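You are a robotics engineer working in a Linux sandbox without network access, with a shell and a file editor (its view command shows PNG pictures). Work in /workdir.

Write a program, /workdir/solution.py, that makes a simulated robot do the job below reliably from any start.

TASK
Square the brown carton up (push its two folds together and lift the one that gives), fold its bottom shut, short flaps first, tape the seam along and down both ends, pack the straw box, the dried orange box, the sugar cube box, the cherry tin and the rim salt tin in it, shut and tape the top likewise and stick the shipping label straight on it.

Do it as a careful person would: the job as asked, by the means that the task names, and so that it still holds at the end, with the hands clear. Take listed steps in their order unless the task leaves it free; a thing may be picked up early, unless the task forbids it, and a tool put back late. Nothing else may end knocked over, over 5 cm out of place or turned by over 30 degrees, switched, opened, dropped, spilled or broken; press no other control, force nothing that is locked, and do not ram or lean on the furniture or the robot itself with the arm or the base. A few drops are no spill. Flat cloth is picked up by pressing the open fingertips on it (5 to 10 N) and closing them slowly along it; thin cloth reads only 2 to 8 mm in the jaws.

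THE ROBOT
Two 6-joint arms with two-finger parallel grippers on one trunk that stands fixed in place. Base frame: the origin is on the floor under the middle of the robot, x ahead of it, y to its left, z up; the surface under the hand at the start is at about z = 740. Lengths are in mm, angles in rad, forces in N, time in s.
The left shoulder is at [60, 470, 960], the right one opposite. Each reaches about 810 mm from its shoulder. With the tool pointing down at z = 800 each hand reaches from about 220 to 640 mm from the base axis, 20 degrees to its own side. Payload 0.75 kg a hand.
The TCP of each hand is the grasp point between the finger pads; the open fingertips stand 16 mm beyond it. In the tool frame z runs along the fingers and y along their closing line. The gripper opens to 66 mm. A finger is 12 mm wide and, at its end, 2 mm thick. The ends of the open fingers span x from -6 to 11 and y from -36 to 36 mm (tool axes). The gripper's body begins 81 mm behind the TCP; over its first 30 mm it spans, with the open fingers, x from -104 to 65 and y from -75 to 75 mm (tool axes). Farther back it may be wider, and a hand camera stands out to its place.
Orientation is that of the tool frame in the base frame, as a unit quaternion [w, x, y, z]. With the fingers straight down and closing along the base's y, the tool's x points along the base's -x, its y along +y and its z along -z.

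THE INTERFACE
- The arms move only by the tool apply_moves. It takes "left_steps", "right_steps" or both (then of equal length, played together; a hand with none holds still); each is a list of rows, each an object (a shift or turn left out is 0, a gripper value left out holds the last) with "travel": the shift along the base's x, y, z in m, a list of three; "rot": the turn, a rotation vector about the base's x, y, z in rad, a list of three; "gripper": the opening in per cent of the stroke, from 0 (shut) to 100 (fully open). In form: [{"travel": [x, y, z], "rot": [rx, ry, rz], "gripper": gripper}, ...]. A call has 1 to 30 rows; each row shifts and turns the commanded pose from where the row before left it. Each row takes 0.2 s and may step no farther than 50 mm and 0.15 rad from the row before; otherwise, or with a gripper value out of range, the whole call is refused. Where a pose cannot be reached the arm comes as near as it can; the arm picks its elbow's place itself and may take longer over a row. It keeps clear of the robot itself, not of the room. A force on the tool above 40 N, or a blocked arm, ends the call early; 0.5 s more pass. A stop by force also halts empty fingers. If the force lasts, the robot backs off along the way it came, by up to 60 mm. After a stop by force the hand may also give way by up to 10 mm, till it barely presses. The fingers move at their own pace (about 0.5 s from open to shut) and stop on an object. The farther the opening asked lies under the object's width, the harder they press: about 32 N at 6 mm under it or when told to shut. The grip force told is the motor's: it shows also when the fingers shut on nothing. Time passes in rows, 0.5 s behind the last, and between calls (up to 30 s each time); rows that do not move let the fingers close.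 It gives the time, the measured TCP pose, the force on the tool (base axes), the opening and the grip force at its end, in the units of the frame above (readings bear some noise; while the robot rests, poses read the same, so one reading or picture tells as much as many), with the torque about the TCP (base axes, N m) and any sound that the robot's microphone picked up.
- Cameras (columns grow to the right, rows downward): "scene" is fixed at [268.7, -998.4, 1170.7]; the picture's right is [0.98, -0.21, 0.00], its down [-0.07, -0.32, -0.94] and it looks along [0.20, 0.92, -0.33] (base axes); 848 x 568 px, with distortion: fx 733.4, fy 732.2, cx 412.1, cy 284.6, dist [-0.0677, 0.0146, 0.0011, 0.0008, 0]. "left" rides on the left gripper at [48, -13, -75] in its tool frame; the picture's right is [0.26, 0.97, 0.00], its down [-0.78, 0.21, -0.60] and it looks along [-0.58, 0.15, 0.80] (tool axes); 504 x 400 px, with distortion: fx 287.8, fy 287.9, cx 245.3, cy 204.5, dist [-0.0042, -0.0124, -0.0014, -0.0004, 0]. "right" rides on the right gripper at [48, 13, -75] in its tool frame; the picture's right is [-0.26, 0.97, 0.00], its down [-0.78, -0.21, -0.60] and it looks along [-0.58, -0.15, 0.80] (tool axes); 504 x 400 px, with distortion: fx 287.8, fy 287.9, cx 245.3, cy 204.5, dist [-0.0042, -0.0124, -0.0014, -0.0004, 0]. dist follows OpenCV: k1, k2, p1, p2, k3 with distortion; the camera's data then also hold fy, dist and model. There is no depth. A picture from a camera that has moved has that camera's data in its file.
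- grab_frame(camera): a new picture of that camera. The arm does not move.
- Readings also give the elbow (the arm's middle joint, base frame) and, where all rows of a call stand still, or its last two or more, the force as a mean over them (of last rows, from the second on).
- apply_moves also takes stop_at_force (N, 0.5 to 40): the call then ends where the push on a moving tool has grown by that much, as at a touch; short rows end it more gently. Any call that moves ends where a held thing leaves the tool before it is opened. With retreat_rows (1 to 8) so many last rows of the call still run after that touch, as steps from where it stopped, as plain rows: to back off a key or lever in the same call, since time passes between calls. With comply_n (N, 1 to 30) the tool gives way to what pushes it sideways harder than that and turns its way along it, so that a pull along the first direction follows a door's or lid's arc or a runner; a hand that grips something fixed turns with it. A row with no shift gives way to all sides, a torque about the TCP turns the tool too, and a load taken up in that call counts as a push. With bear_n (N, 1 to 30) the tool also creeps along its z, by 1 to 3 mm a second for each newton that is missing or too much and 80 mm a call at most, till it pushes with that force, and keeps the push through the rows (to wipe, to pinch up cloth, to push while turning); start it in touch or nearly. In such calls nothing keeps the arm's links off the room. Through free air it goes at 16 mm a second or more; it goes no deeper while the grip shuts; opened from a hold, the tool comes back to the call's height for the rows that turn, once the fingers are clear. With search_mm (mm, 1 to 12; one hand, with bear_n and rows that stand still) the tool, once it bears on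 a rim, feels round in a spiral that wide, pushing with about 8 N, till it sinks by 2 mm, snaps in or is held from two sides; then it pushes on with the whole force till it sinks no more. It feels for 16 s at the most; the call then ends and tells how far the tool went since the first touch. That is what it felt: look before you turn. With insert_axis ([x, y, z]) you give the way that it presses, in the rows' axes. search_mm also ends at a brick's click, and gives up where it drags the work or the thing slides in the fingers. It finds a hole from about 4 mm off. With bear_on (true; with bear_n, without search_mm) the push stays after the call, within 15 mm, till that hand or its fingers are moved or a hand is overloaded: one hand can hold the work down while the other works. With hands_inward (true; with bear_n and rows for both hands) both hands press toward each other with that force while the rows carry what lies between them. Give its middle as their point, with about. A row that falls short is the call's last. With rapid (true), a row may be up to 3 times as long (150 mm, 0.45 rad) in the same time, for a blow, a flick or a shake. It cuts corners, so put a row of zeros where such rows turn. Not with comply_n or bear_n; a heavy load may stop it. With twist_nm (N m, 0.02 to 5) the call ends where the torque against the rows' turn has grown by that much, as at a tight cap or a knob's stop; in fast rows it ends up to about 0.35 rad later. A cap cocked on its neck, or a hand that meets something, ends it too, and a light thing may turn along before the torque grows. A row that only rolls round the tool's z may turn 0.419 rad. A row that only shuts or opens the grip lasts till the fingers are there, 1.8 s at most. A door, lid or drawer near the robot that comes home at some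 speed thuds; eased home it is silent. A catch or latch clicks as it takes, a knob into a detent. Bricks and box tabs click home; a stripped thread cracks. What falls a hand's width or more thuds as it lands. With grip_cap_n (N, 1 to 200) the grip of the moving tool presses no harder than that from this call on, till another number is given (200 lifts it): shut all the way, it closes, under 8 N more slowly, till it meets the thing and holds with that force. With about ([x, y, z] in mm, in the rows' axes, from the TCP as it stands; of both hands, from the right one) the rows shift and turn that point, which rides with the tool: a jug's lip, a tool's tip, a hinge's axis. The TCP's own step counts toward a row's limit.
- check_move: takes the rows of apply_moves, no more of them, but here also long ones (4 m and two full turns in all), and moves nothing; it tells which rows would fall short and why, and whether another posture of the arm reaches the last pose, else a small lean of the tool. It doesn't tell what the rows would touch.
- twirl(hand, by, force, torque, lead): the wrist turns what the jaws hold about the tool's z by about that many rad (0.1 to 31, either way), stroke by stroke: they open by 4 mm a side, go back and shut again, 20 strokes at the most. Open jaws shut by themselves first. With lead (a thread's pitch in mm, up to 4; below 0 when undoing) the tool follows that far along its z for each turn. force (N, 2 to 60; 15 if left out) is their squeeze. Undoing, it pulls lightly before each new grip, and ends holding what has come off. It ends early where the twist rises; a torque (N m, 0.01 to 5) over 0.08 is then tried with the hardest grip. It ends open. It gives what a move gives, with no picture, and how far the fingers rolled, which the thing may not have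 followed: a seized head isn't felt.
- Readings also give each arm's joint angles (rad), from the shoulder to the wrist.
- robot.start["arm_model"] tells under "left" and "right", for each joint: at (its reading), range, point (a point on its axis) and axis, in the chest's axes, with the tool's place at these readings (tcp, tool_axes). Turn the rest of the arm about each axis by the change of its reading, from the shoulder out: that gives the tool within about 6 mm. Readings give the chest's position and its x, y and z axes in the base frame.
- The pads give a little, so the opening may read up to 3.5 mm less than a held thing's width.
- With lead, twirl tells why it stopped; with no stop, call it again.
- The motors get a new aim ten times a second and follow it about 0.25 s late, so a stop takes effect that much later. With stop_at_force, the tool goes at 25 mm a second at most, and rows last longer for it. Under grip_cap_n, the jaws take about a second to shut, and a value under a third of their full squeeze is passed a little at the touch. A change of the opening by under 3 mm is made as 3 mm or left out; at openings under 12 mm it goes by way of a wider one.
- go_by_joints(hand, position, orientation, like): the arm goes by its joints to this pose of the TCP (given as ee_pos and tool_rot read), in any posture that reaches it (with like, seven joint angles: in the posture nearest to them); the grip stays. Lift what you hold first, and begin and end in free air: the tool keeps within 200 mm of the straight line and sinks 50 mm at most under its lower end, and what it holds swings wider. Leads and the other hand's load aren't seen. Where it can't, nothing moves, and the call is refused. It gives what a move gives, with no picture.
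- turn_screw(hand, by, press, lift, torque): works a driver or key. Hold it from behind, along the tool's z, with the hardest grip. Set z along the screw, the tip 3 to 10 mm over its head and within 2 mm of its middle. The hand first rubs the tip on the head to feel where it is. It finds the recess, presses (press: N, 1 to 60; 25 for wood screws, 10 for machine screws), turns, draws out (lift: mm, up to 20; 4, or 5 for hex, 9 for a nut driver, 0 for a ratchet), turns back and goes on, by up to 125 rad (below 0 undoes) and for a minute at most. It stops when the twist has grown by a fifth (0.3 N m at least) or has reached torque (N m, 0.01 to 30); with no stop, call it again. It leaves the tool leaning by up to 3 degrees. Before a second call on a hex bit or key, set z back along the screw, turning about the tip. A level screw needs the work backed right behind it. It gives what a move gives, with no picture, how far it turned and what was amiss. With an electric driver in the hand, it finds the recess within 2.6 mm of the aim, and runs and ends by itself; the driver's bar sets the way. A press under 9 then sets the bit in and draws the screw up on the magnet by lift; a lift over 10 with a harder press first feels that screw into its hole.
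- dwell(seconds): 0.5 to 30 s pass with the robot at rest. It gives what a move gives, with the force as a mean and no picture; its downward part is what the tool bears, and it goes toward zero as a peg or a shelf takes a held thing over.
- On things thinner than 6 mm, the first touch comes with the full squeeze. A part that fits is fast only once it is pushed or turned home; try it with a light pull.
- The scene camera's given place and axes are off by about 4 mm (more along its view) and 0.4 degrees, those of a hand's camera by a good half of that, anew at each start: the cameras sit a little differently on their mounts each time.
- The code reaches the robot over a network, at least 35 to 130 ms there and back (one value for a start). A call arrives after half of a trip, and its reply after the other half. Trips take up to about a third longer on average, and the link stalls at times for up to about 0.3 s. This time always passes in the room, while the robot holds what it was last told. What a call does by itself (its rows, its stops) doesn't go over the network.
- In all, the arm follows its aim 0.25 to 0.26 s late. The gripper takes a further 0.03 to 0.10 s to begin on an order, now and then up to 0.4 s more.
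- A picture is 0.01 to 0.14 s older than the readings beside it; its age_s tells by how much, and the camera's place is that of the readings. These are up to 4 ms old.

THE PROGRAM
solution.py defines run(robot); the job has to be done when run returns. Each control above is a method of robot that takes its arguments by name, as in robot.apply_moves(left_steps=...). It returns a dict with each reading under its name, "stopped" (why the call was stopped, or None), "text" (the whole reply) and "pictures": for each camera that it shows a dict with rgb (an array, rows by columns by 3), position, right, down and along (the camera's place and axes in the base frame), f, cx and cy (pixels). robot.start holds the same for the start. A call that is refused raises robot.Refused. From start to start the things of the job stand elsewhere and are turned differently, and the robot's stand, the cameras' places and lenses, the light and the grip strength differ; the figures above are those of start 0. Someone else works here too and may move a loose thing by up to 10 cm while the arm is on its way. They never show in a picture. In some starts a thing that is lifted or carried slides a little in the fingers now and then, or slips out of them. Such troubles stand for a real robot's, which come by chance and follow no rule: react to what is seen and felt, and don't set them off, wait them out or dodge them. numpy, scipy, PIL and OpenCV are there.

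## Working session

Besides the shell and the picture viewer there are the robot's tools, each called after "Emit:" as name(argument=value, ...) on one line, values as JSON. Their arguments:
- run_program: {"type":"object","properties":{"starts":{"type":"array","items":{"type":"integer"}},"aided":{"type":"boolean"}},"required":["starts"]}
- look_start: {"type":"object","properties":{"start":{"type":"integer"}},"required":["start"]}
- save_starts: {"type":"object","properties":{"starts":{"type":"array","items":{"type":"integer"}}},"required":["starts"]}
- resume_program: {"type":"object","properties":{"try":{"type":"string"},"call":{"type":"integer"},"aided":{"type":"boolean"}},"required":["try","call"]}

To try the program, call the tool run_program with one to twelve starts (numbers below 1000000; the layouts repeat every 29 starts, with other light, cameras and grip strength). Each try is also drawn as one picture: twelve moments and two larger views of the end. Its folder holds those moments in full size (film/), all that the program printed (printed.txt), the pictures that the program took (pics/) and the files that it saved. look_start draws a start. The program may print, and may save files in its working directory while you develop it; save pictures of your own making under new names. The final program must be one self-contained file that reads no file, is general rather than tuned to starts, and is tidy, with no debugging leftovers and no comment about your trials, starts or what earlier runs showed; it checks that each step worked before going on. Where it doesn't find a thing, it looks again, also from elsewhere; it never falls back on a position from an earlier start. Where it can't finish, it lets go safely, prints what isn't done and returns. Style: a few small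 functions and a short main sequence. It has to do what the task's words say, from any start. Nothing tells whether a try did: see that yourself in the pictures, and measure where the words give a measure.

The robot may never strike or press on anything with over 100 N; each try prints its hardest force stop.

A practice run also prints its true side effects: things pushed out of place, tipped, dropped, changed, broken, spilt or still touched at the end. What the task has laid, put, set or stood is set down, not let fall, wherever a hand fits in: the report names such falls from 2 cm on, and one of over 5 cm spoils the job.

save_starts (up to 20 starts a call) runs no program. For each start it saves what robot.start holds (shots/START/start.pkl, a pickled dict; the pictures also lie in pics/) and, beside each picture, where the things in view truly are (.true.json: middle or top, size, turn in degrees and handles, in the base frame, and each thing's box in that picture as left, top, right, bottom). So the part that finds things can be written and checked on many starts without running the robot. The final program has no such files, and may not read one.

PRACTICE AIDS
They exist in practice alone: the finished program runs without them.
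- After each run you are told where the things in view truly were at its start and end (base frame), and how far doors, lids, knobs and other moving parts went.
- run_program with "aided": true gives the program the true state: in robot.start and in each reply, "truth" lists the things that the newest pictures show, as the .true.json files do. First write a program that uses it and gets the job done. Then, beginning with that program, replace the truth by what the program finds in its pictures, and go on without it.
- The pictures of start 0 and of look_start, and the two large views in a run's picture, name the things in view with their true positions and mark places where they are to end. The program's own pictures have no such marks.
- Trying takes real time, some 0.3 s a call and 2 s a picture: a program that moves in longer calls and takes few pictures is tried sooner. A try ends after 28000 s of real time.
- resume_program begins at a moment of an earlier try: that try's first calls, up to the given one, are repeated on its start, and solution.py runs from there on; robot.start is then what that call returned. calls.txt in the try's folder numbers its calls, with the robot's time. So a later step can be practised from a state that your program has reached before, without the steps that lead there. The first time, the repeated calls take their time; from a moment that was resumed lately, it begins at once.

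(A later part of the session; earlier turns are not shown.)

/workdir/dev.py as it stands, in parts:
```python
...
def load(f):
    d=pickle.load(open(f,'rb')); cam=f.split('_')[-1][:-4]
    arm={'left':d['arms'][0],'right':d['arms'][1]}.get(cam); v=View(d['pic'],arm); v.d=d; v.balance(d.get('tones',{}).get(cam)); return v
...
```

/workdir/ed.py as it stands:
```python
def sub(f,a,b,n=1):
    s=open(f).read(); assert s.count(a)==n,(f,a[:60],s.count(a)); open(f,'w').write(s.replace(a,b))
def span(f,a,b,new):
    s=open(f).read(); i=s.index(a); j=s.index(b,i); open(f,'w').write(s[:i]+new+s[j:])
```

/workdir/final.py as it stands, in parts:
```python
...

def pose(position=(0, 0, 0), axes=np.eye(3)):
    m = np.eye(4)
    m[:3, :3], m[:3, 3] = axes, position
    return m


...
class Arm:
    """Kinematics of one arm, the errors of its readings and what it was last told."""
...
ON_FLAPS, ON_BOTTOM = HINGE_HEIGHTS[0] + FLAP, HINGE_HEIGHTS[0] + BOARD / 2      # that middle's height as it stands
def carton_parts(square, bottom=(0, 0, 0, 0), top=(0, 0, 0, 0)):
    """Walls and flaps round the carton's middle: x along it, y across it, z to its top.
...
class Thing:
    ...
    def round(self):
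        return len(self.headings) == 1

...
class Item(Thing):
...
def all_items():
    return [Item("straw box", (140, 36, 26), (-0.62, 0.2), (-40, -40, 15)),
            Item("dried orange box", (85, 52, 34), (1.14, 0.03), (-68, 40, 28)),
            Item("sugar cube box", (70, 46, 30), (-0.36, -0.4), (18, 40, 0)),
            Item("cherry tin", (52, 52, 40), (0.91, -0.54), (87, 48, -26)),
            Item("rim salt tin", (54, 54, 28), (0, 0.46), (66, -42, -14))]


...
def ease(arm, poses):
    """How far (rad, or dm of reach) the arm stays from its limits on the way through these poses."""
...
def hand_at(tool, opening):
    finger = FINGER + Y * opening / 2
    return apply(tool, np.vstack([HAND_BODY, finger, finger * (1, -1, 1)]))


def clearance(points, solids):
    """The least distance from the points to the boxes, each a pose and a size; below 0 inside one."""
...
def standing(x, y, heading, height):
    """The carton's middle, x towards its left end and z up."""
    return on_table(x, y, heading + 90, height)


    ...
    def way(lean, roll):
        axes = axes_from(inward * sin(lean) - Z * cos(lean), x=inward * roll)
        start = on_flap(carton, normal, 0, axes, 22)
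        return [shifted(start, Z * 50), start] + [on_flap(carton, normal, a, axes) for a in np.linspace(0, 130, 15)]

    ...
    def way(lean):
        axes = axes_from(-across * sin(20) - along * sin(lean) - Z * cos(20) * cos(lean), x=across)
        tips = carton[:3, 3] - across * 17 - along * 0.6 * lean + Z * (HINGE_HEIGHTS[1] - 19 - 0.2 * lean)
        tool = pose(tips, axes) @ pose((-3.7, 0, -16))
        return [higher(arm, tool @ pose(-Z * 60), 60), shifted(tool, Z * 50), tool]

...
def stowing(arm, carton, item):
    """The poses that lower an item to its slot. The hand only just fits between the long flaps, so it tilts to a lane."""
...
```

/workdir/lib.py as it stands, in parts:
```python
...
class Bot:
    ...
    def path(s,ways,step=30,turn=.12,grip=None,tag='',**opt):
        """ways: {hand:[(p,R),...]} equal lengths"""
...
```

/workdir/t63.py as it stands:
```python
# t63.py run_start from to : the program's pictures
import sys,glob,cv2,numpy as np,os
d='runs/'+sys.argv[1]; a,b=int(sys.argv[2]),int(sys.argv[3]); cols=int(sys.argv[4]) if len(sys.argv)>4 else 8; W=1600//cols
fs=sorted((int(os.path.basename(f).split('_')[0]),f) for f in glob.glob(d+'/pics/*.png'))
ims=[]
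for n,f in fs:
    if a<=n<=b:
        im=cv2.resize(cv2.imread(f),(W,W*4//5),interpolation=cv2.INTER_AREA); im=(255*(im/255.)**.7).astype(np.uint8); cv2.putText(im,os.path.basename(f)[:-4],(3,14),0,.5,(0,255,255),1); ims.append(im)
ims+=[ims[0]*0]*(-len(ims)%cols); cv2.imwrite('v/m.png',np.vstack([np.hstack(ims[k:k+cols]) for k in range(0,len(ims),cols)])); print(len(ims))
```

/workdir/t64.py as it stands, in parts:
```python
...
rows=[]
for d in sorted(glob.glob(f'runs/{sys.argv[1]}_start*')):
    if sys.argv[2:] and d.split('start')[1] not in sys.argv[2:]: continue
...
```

View /workdir/v/fe115.png

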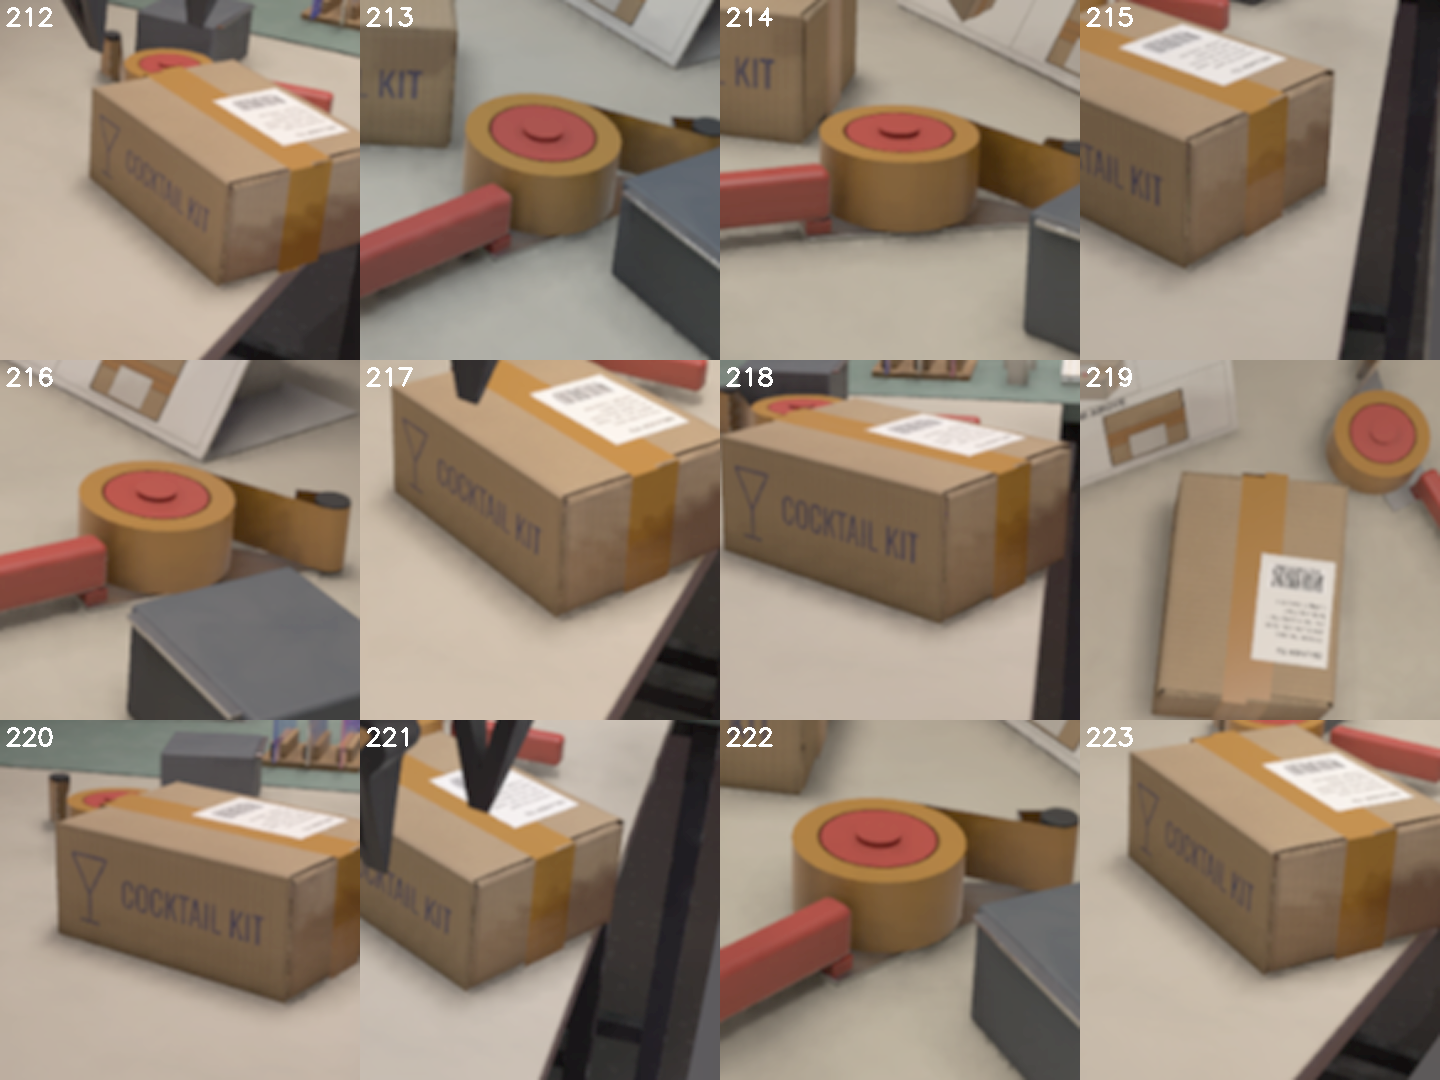

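View /workdir/v/tape115.png

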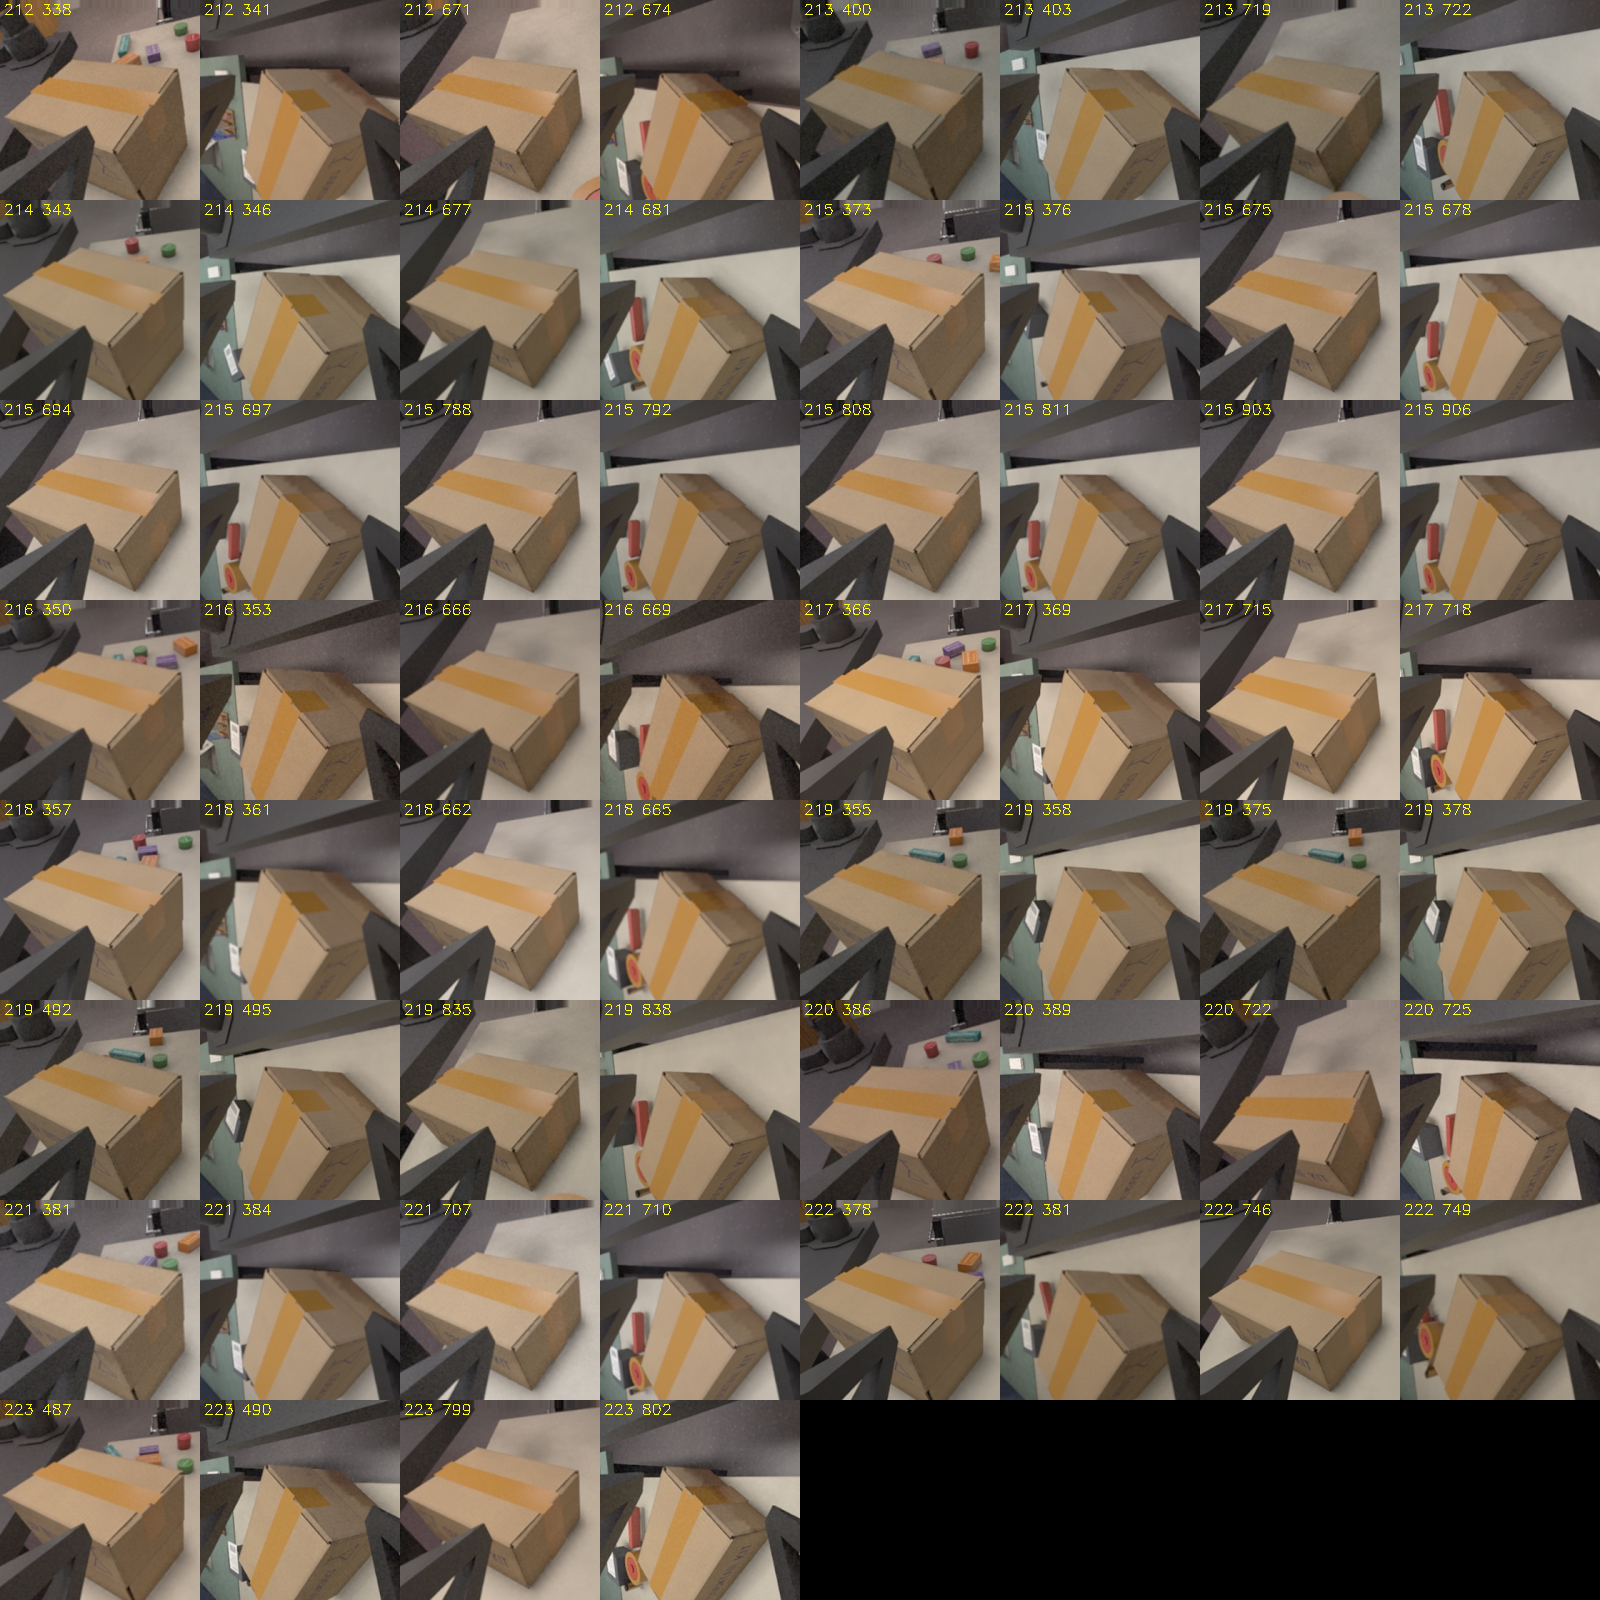

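```bash
cd /workdir && cat > t65.py <<'E'
# t65.py run : right end enlarged with stretched colour (last check of bottom and of top); contents; label
import sys,glob,cv2,numpy as np,os
def sheet(rows,cols,name):
    rows=rows+[rows[0]*0]*(-len(rows)%cols); cv2.imwrite(name,np.vstack([np.hstack(rows[k:k+cols]) for k in range(0,len(rows),cols)]))
ends,labels=[],[]
for d in sorted(glob.glob(f'runs/{sys.argv[1]}_start*')):
    fs=sorted((int(os.path.basename(f).split('_')[0]),f) for f in glob.glob(d+'/pics/*.png') if 'scene' not in f)
    found=[]
    for i in range(3,len(fs)):
        n=[fs[i-k][0] for k in (3,2,1,0)]; c=[fs[i-k][1].split('_')[-1][0] for k in (3,2,1,0)]
        if c==list('lrrl') and n[1]-n[0]==1 and n[2]-n[1]<=4 and 2<n[3]-n[2]<=5: found.append(fs[i-1])
    keep=[f for f,g in zip(found,found[1:]+[(9999,)]) if g[0]-f[0]>200]
    for n,f in keep:
        im=cv2.resize(cv2.getRectSubPix(cv2.imread(f),(130,130),(235,170)),(260,260),interpolation=cv2.INTER_CUBIC)
        lab=cv2.cvtColor(cv2.GaussianBlur((255*(im/255.)**.55).astype(np.uint8),(0,0),2),cv2.COLOR_BGR2LAB).astype(np.float32)
        mid=np.median(lab[110:190,110:190].reshape(-1,3),0); lab[...,1:]=(lab[...,1:]-mid[1:])*5+128+8
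        im=cv2.cvtColor(np.clip(lab,0,255).astype(np.uint8),cv2.COLOR_LAB2BGR)
        cv2.putText(im,d.split('start')[1]+' '+str(n),(3,16),0,.6,(0,255,255),2); ends.append(im)
    im=cv2.resize(cv2.imread(fs[-1][1]),(400,318),interpolation=cv2.INTER_AREA); im=(255*(im/255.)**.7).astype(np.uint8)
    cv2.putText(im,d.split('start')[1]+' '+str(fs[-1][0]),(3,16),0,.6,(0,255,255),2); labels.append(im)
sheet(ends,6,'v/ends.png'); sheet(labels,4,'v/labels.png'); print(len(ends))
E
python3 t65.py 115; grep -n "def shows_inside" -A22 see.py; python3 t63.py 115_start212 470 560 8
```

```text
24
273:def shows_inside(rig, carton, item):
274-    """True if the item's colour shows in the open carton; paled by glare too, unless that looks like cardboard."""
275-    tints = [1.15 * item.tint] + [0.4 * item.tint - (0.12, 0)] * int(abs(item.tint[1]) > 0.1)
276-    floor = apply(carton, lattice((-115, -80, -20), (115, 80, -20), 3))
277-    for along in item.slot[0], -60, 60:
278-        target = apply(carton, (along, 0, 0))
279-        back = unit((rig.left.shoulder - target) * (1, 1, 0))
280-        view = picture(rig, rig.left, target, [back * by + Z * 330 for by in range(40, 200, 30)])
281-        share = max((view.sample(view.tinted(*tint)[0], floor) > 0.9).mean() for tint in tints)
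282-        print('  inside', item.name, round(share, 3))
283-        if share > 0.01:
284-            return True
285-    return False
286-
287-
288-# ---------------------------------------------------------------- reach and room
289-
290-def stretch(arm, tool):
291-    return np.linalg.norm(apply(tool, -Z * HAND) - arm.shoulder)
292-
293-
294-def ease(arm, poses):
295-    """How far (rad, or dm of reach) the arm stays from its limits on the way through these poses."""
16
```

View /workdir/v/ends.png

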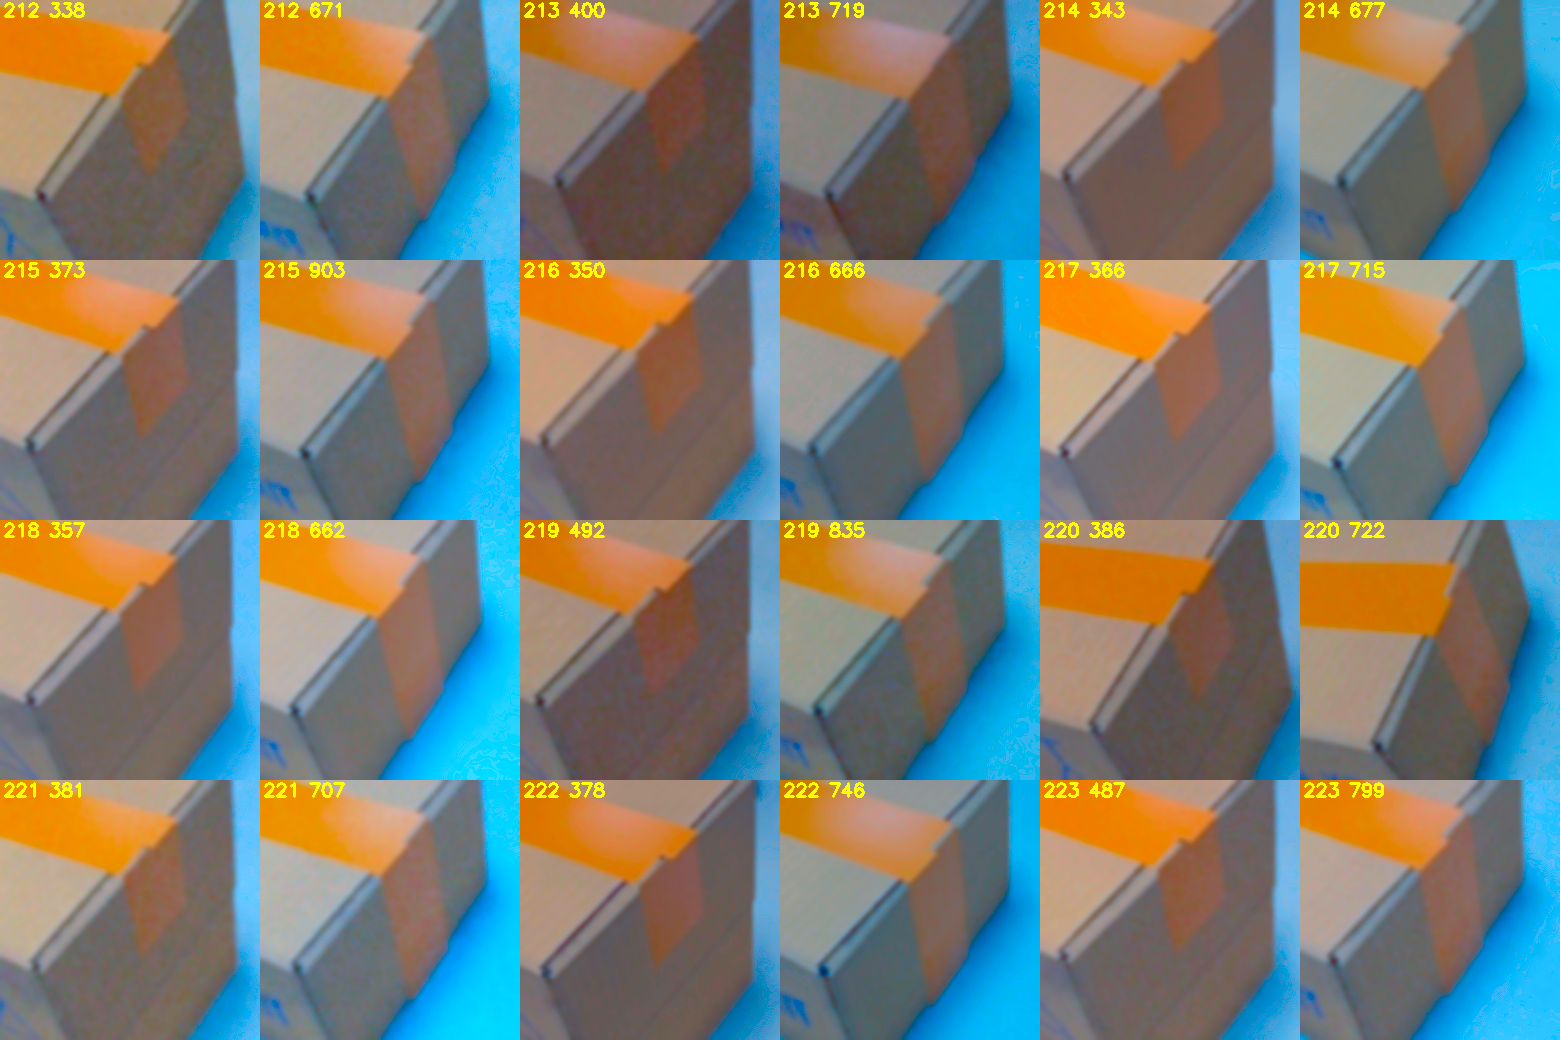

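View /workdir/v/labels.png

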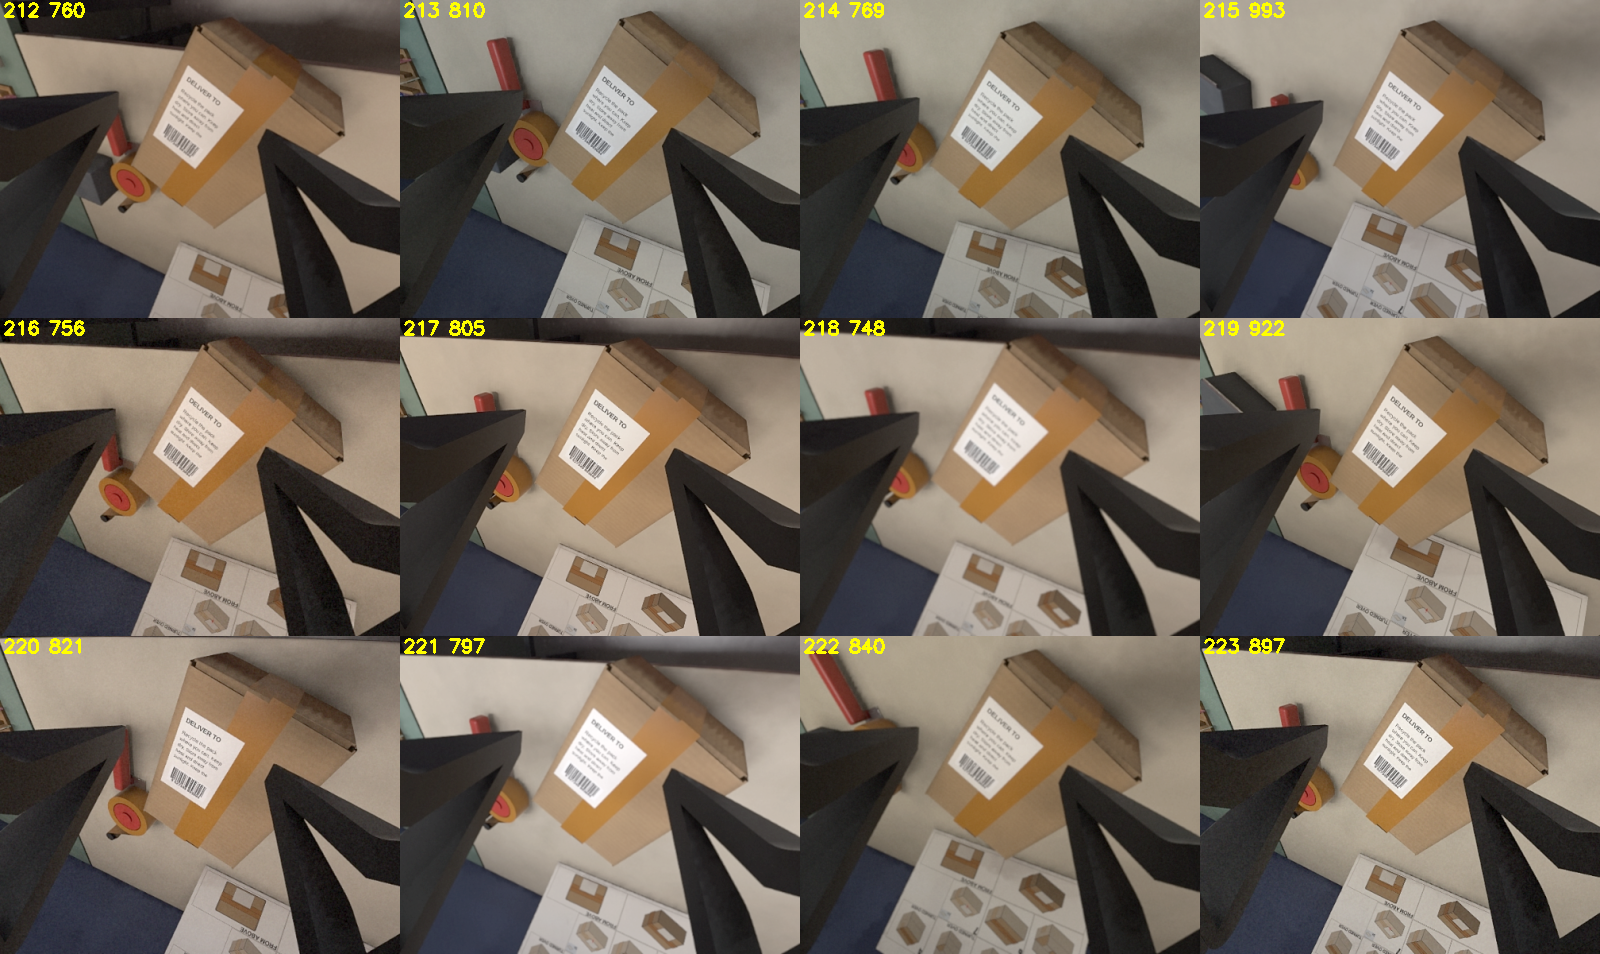

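```bash
cd /workdir && cat > t66.py <<'E'
# t66.py run : the last look into the open carton
import sys,glob,cv2,numpy as np,os,json
ims=[]
for d in sorted(glob.glob(f'runs/{sys.argv[1]}_start*')):
    fs=sorted((int(os.path.basename(f).split('_')[0]),f) for f in glob.glob(d+'/pics/*_left.png'))
    best=None
    for n,f in fs:
        im=cv2.imread(f); hsv=cv2.cvtColor(cv2.GaussianBlur(im,(0,0),1),cv2.COLOR_BGR2HSV); h,s,v=hsv[30:260,120:400].transpose(2,0,1).astype(int)
        j=json.load(open(f[:-4]+'.json')); p=j['position']
        card=((h>8)&(h<20)&(s>60)).mean(); green=((h>45)&(h<78)&(s>60)&(v>30)).sum(); purple=((h>120)&(h<150)&(s>50)&(v>30)).sum()
        if card>.3 and green>120 and purple>120 and abs(p[2]-1123)<25 and p[1]>-20: best=n,im
    n,im=best; im=cv2.resize(im[0:300,80:440],(400,333)); im=(255*(im/255.)**.7).astype(np.uint8)
    cv2.putText(im,d.split('start')[1]+' '+str(n),(3,16),0,.6,(0,255,255),2); ims.append(im)
ims+=[ims[0]*0]*(-len(ims)%4); cv2.imwrite('v/in.png',np.vstack([np.hstack(ims[k:k+4]) for k in range(0,len(ims),4)]))
E
python3 t66.py 115
```

```text
(no output)
```

View /workdir/v/in.png

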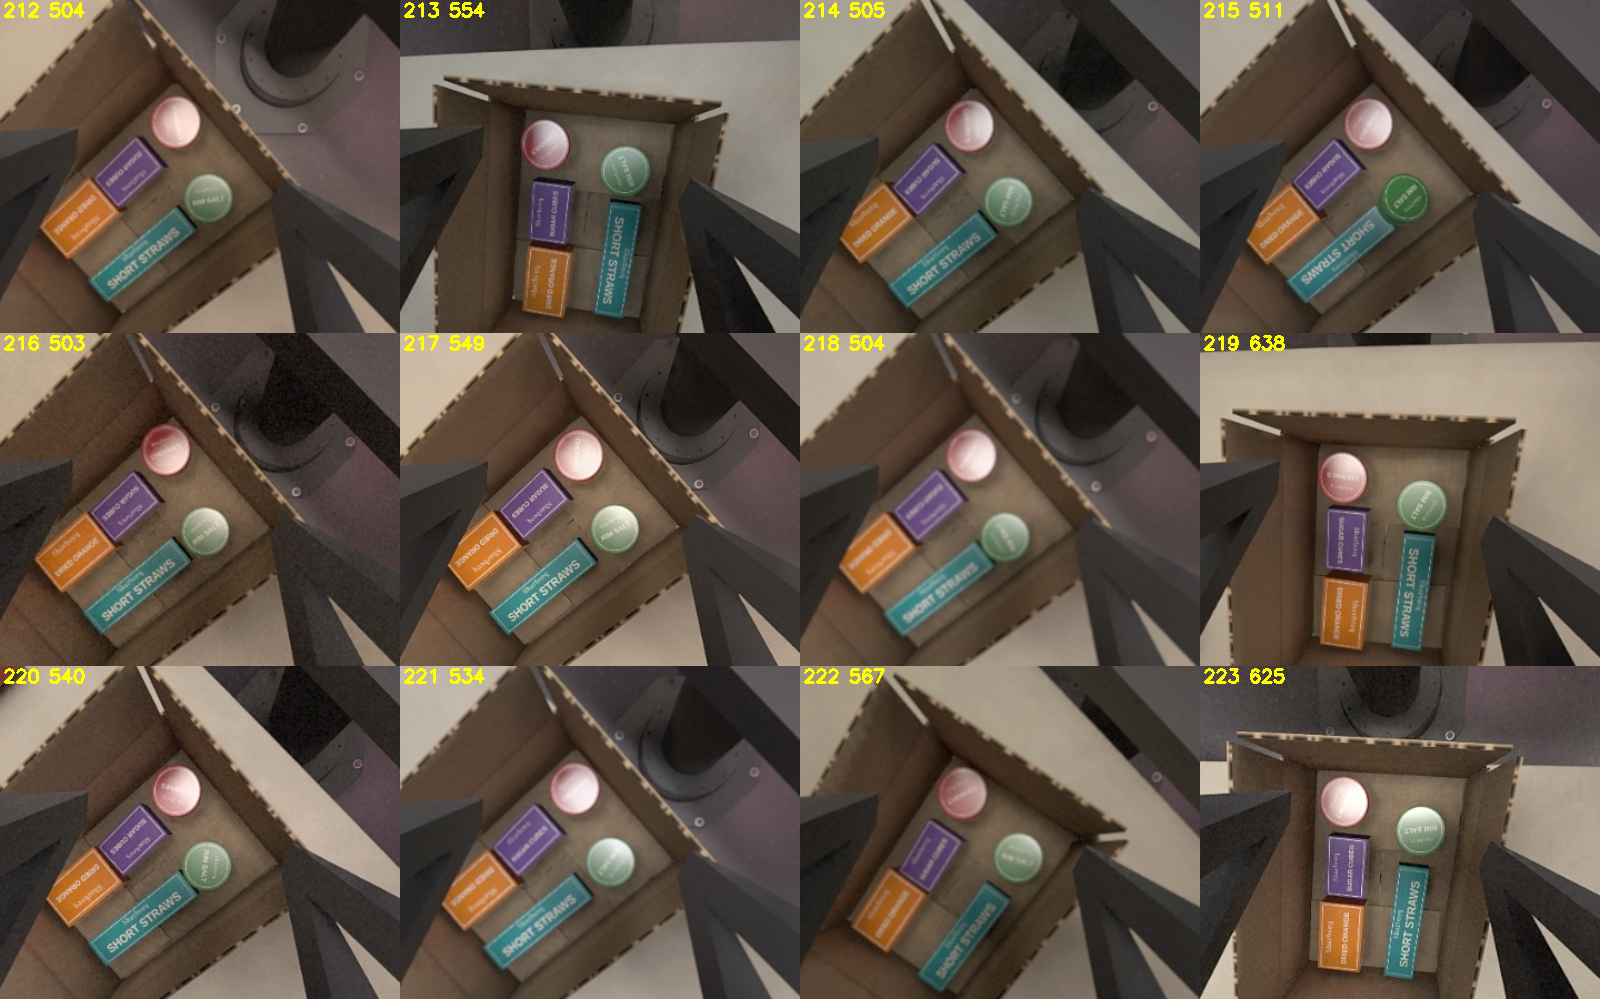

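```bash
cd /workdir && python3 - <<'E'
import cv2,glob,numpy as np
ims=[]
for s,n in ((215,675),(215,788),(215,903),(219,355),(219,492)):
    f=glob.glob(f'runs/115_start{s}/pics/{n}_right.png')[0]
    im=cv2.resize(cv2.getRectSubPix(cv2.imread(f),(130,130),(235,170)),(300,300),interpolation=cv2.INTER_CUBIC)
    lab=cv2.cvtColor(cv2.GaussianBlur((255*(im/255.)**.55).astype(np.uint8),(0,0),2),cv2.COLOR_BGR2LAB).astype(np.float32)
    mid=np.median(lab[130:220,130:220].reshape(-1,3),0); lab[...,1:]=(lab[...,1:]-mid[1:])*5+128+8
    im=cv2.cvtColor(np.clip(lab,0,255).astype(np.uint8),cv2.COLOR_LAB2BGR); cv2.putText(im,f'{s} {n}',(3,16),0,.6,(0,255,255),2); ims.append(im)
cv2.imwrite('v/a.png',np.hstack(ims))
E
python3 t63.py 115_start223 255 400 8; grep -n "slot\|def all_items" -A1 see.py | head -40; sed -n '/def all_items/,/^def /p' see.py
```

```text
16
63:    """A box or a tin. Its slot tells where it goes, along and across the carton, and how the hand has to lean there."""
64-
65:    def __init__(self, name, size, tint, slot):
66-        (length, width, height), headings = size, range(-90, 90, 10)
--
73:        (self.parts, self.headings), self.tint, self.slot = self.shapes[0], np.array(tint), slot
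74-
--
80:def all_items():
81-    return [Item("straw box", (140, 36, 26), (-0.62, 0.2), (-40, -40, 15)),
--
277:    for along in item.slot[0], -60, 60:
278-        target = apply(carton, (along, 0, 0))
def all_items():
    return [Item("straw box", (140, 36, 26), (-0.62, 0.2), (-40, -40, 15)),
            Item("dried orange box", (85, 52, 34), (1.14, 0.03), (-68, 40, 28)),
            Item("sugar cube box", (70, 46, 30), (-0.36, -0.4), (18, 40, 0)),
            Item("cherry tin", (52, 52, 40), (0.91, -0.54), (87, 48, -26)),
            Item("rim salt tin", (54, 54, 28), (0, 0.46), (66, -42, -14))]


def red(view):
```

View /workdir/v/a.png

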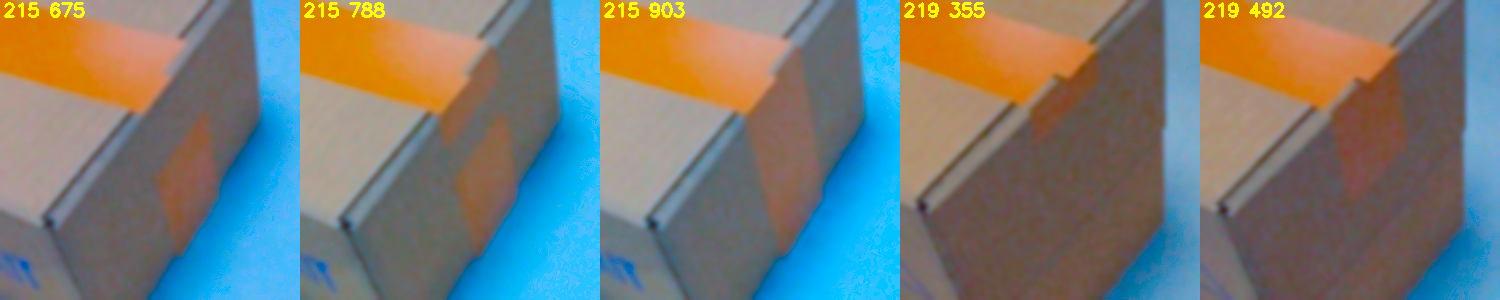

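View /workdir/v/m.png

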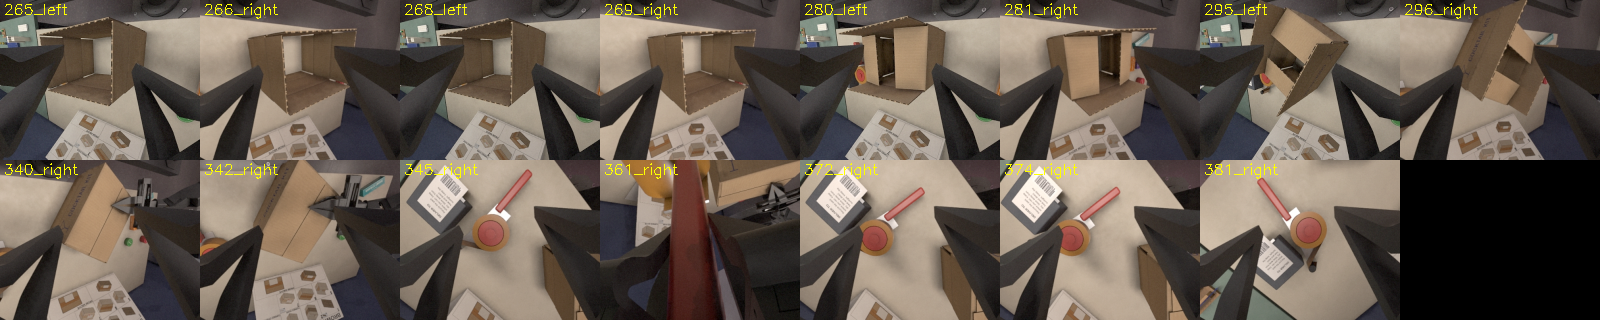

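```bash
cd /workdir && (OMP_NUM_THREADS=1 OPENBLAS_NUM_THREADS=1 python3 t15.py | grep -v l-box > v/before.txt) && python3 - <<'E'
from ed import *
sub('see.py','(66, -42, -14)','(74, -42, -19)')
E
OMP_NUM_THREADS=1 OPENBLAS_NUM_THREADS=1 python3 t15.py | grep -v l-box > v/after.txt; diff v/before.txt v/after.txt | cut -c1-220 | head -40; wc -l v/before.txt v/after.txt
```

```text
1,2d0
<    l-range/approach@che-left 0:6 
<    l-range/pick_up@rim-gripped 0:6 
16c14
<    l-reach/approach@che-left 26:5 
---
>    l-range/set_down@rim-over 28:5 
  16 v/before.txt
  14 v/after.txt
  30 total
```

```bash
cd /workdir && head -32 solution.py; grep -n "print(" solution.py; grep -n -i "open(\|pickle\|truth\|debug\|dbg\|sleep\|start [0-9]\|trial\|import " solution.py; grep -n "#" solution.py | grep -v "# -----" | sed 's/.*#/#/' | cut -c1-110
```

```text
"""Erect a flat carton, tape its bottom, pack five things in it, tape its top and stick a label on it.

The arms are soft and their readings are off, so they are first calibrated on pictures of the flat carton, and every
move is aimed beyond its goal by what sag, friction and load will take. Lengths are in mm, forces in N, and angles in
degrees unless they are the joints'.
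"""
from contextlib import suppress
from itertools import product
from operator import itemgetter, methodcaller

import cv2
import numpy as np
from scipy.ndimage import map_coordinates
from scipy.optimize import least_squares
from scipy.spatial.transform import Rotation

X, Y, Z = np.eye(3)
TABLE = 740.0


class Failed(Exception):
    """A step that could not be done."""


def persist(tries, step, recover):
    """Do a step; each time that it fails, recover and begin it again."""
    for attempt in range(tries - 1):
        try:
            return step(attempt)
        except Failed as trouble:
            print(f"Trying again, as {trouble}.")
            recover()
31:            print(f"Trying again, as {trouble}.")
1823:        print(f"Trying again, as the {item.name} seems to have been moved.")
2143:        print("The carton is packed, taped and labelled.")
2145:        print(f"Stopped, as {trouble}. Not done: {'; '.join(name for name, _ in to_do)}.")
7:from contextlib import suppress
8:from itertools import product
9:from operator import itemgetter, methodcaller
11:import cv2
12:import numpy as np
13:from scipy.ndimage import map_coordinates
14:from scipy.optimize import least_squares
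15:from scipy.spatial.transform import Rotation
1121:def break_open(rig, fold, attempt):
1185:        break_open(rig, fold, attempt)
# the shoulder needs less margin, as it is aimed above its sag
# of the joints, in degrees per N m
# true joint angles less the read ones
# the camera's true place on the hand less the given one
# the fingers' true place on the hand less the given one
# learned part of how far the joints trail everywhere
# and in the present posture
# which way each joint last moved, -1 to 1
# the force that the tool is to exert, and the moment about its TCP
# whether its command is known only roughly
# its command has been reset unnoticed
# log(red / blue) of the carton, above the table's
# of the long and the short flaps, from the walls' middle
# that middle's height as it stands
# the carton on its front wall, its top away from the robot
# that the arms stand on, and the margin that the robot keeps
# a leaning hand's cameras come near the flap's edge
# x to its nose, z up as it lies
# the roller's middle when it is on an end wall
# by the gun, in a weak grip
# the first press may only have met the other seam's tape
# near full stretch, a quick move reads as a great force
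# where the fingertips hold the label, from its middle
# beyond them, so much of it stays straight and so much hangs
# the hand's pitch when it lays the label, and the label's
# the heading shows better from above
```

```bash
cd /workdir && cat v/after.txt | cut -c1-200; grep -n "range\|reach" fake.py | head; python3 - <<'E'
from job import *
arm=Arm('left',1)
it=all_items()[4]; ch=all_items()[3]
def flaps(C):
    P=carton_parts(90,(90,)*4,(0,)*4); out=[]
    for p in P:
        c=p.mean(0); s=np.ptp(p,axis=0); out.append((C@pose(c),tuple(s)))
    return out
for slot in (66,-42,-14),(70,-42,-14),(72,-42,-14),(72,-42,-16),(74,-42,-16),(74,-42,-19):
    it.slot=slot; r=[]
    for x in (330,370,410,450):
      for reach in (565,540):
        for h in (75,85,100):
            C=standing(x,470-np.sqrt(reach**2-(x-60)**2),h,ON_BOTTOM); way=stowing(arm,C,it)
            r.append((ease(arm,way),min(clearance(hand_at(t,66),[s for k,s in enumerate(flaps(C)) if k%3!=1]) for t in way[2:])))
    r=np.array(r); print(slot,np.round(np.percentile(r[:,0],[0,10,50]),2),r[:,1].min().round(1))
E
```

```text
   l-jointstep/approach@dri-seen 6:5 
   l-jointstep/pick_up@dri-gripped 6:2 
   l-leaflet/pick_up@rim-seen 10:0 
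   l-leaflet/approach@sug-seen 11:-0 
   l-leaflet/pick_up@sug-gripped 11:-2 
   r-roll/reach_folds@after-locate-after-cleared 11:-21 
   r-roll/break_open@after-locate-after-cleared 11:-13 
   l-cherry tin/overbend@85 14:5 
   r-leaflet/approach@sug-seen 19:3 
   r-leaflet/pick_up@sug-seen 19:-2 
   r-handle/reach_folds@after-locate-after-cleared 21:-9 
   r-handle/break_open@after-locate-after-cleared 21:-7 
   l-leaflet/pick_up@sug-seen 22:4 27:2 
   l-range/set_down@rim-over 28:5 
1:"""offline reach + collision check"""
59:        for i in range(max(map(len,tracks.values()))):
65:                s.note(a.name[0]+'-reach',605-np.linalg.norm(a.chain(q)[1][3]-a.shoulder))
66:                s.note(a.name[0]+'-range',np.degrees(min((q-LOW).min(),(HIGH-q).min())))
70:def check(fn,layouts=range(29),lim=8,quiet=False):
(66, -42, -14) [0.08 0.12 0.17] 7.8
(70, -42, -14) [0.09 0.13 0.18] 7.8
(72, -42, -14) [0.09 0.13 0.18] 7.8
(72, -42, -16) [0.07 0.12 0.18] 7.6
(74, -42, -16) [0.08 0.12 0.18] 7.6
(74, -42, -19) [0.05 0.08 0.17] 7.3
```

```bash
cd /workdir && python3 - <<'E'
from ed import *
sub('see.py','(74, -42, -19)','(73, -42, -14)')
E
OMP_NUM_THREADS=1 OPENBLAS_NUM_THREADS=1 python3 t15.py 28 0 9 17 | grep -v l-box; python3 merge.py && cp final.py solution.py && cp final.py final_116.py && for f in core see steps job; do cp $f.py ${f}_116.py; done; diff final_115.py solution.py
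```

```text
   l-range/approach@che-left 0:6 
   l-range/pick_up@rim-gripped 0:6 
2148 lines; longest 125 ; semicolons: []
791c791
<             Item("rim salt tin", (54, 54, 28), (0, 0.46), (66, -42, -14))]
---
>             Item("rim salt tin", (54, 54, 28), (0, 0.46), (73, -42, -14))]
```

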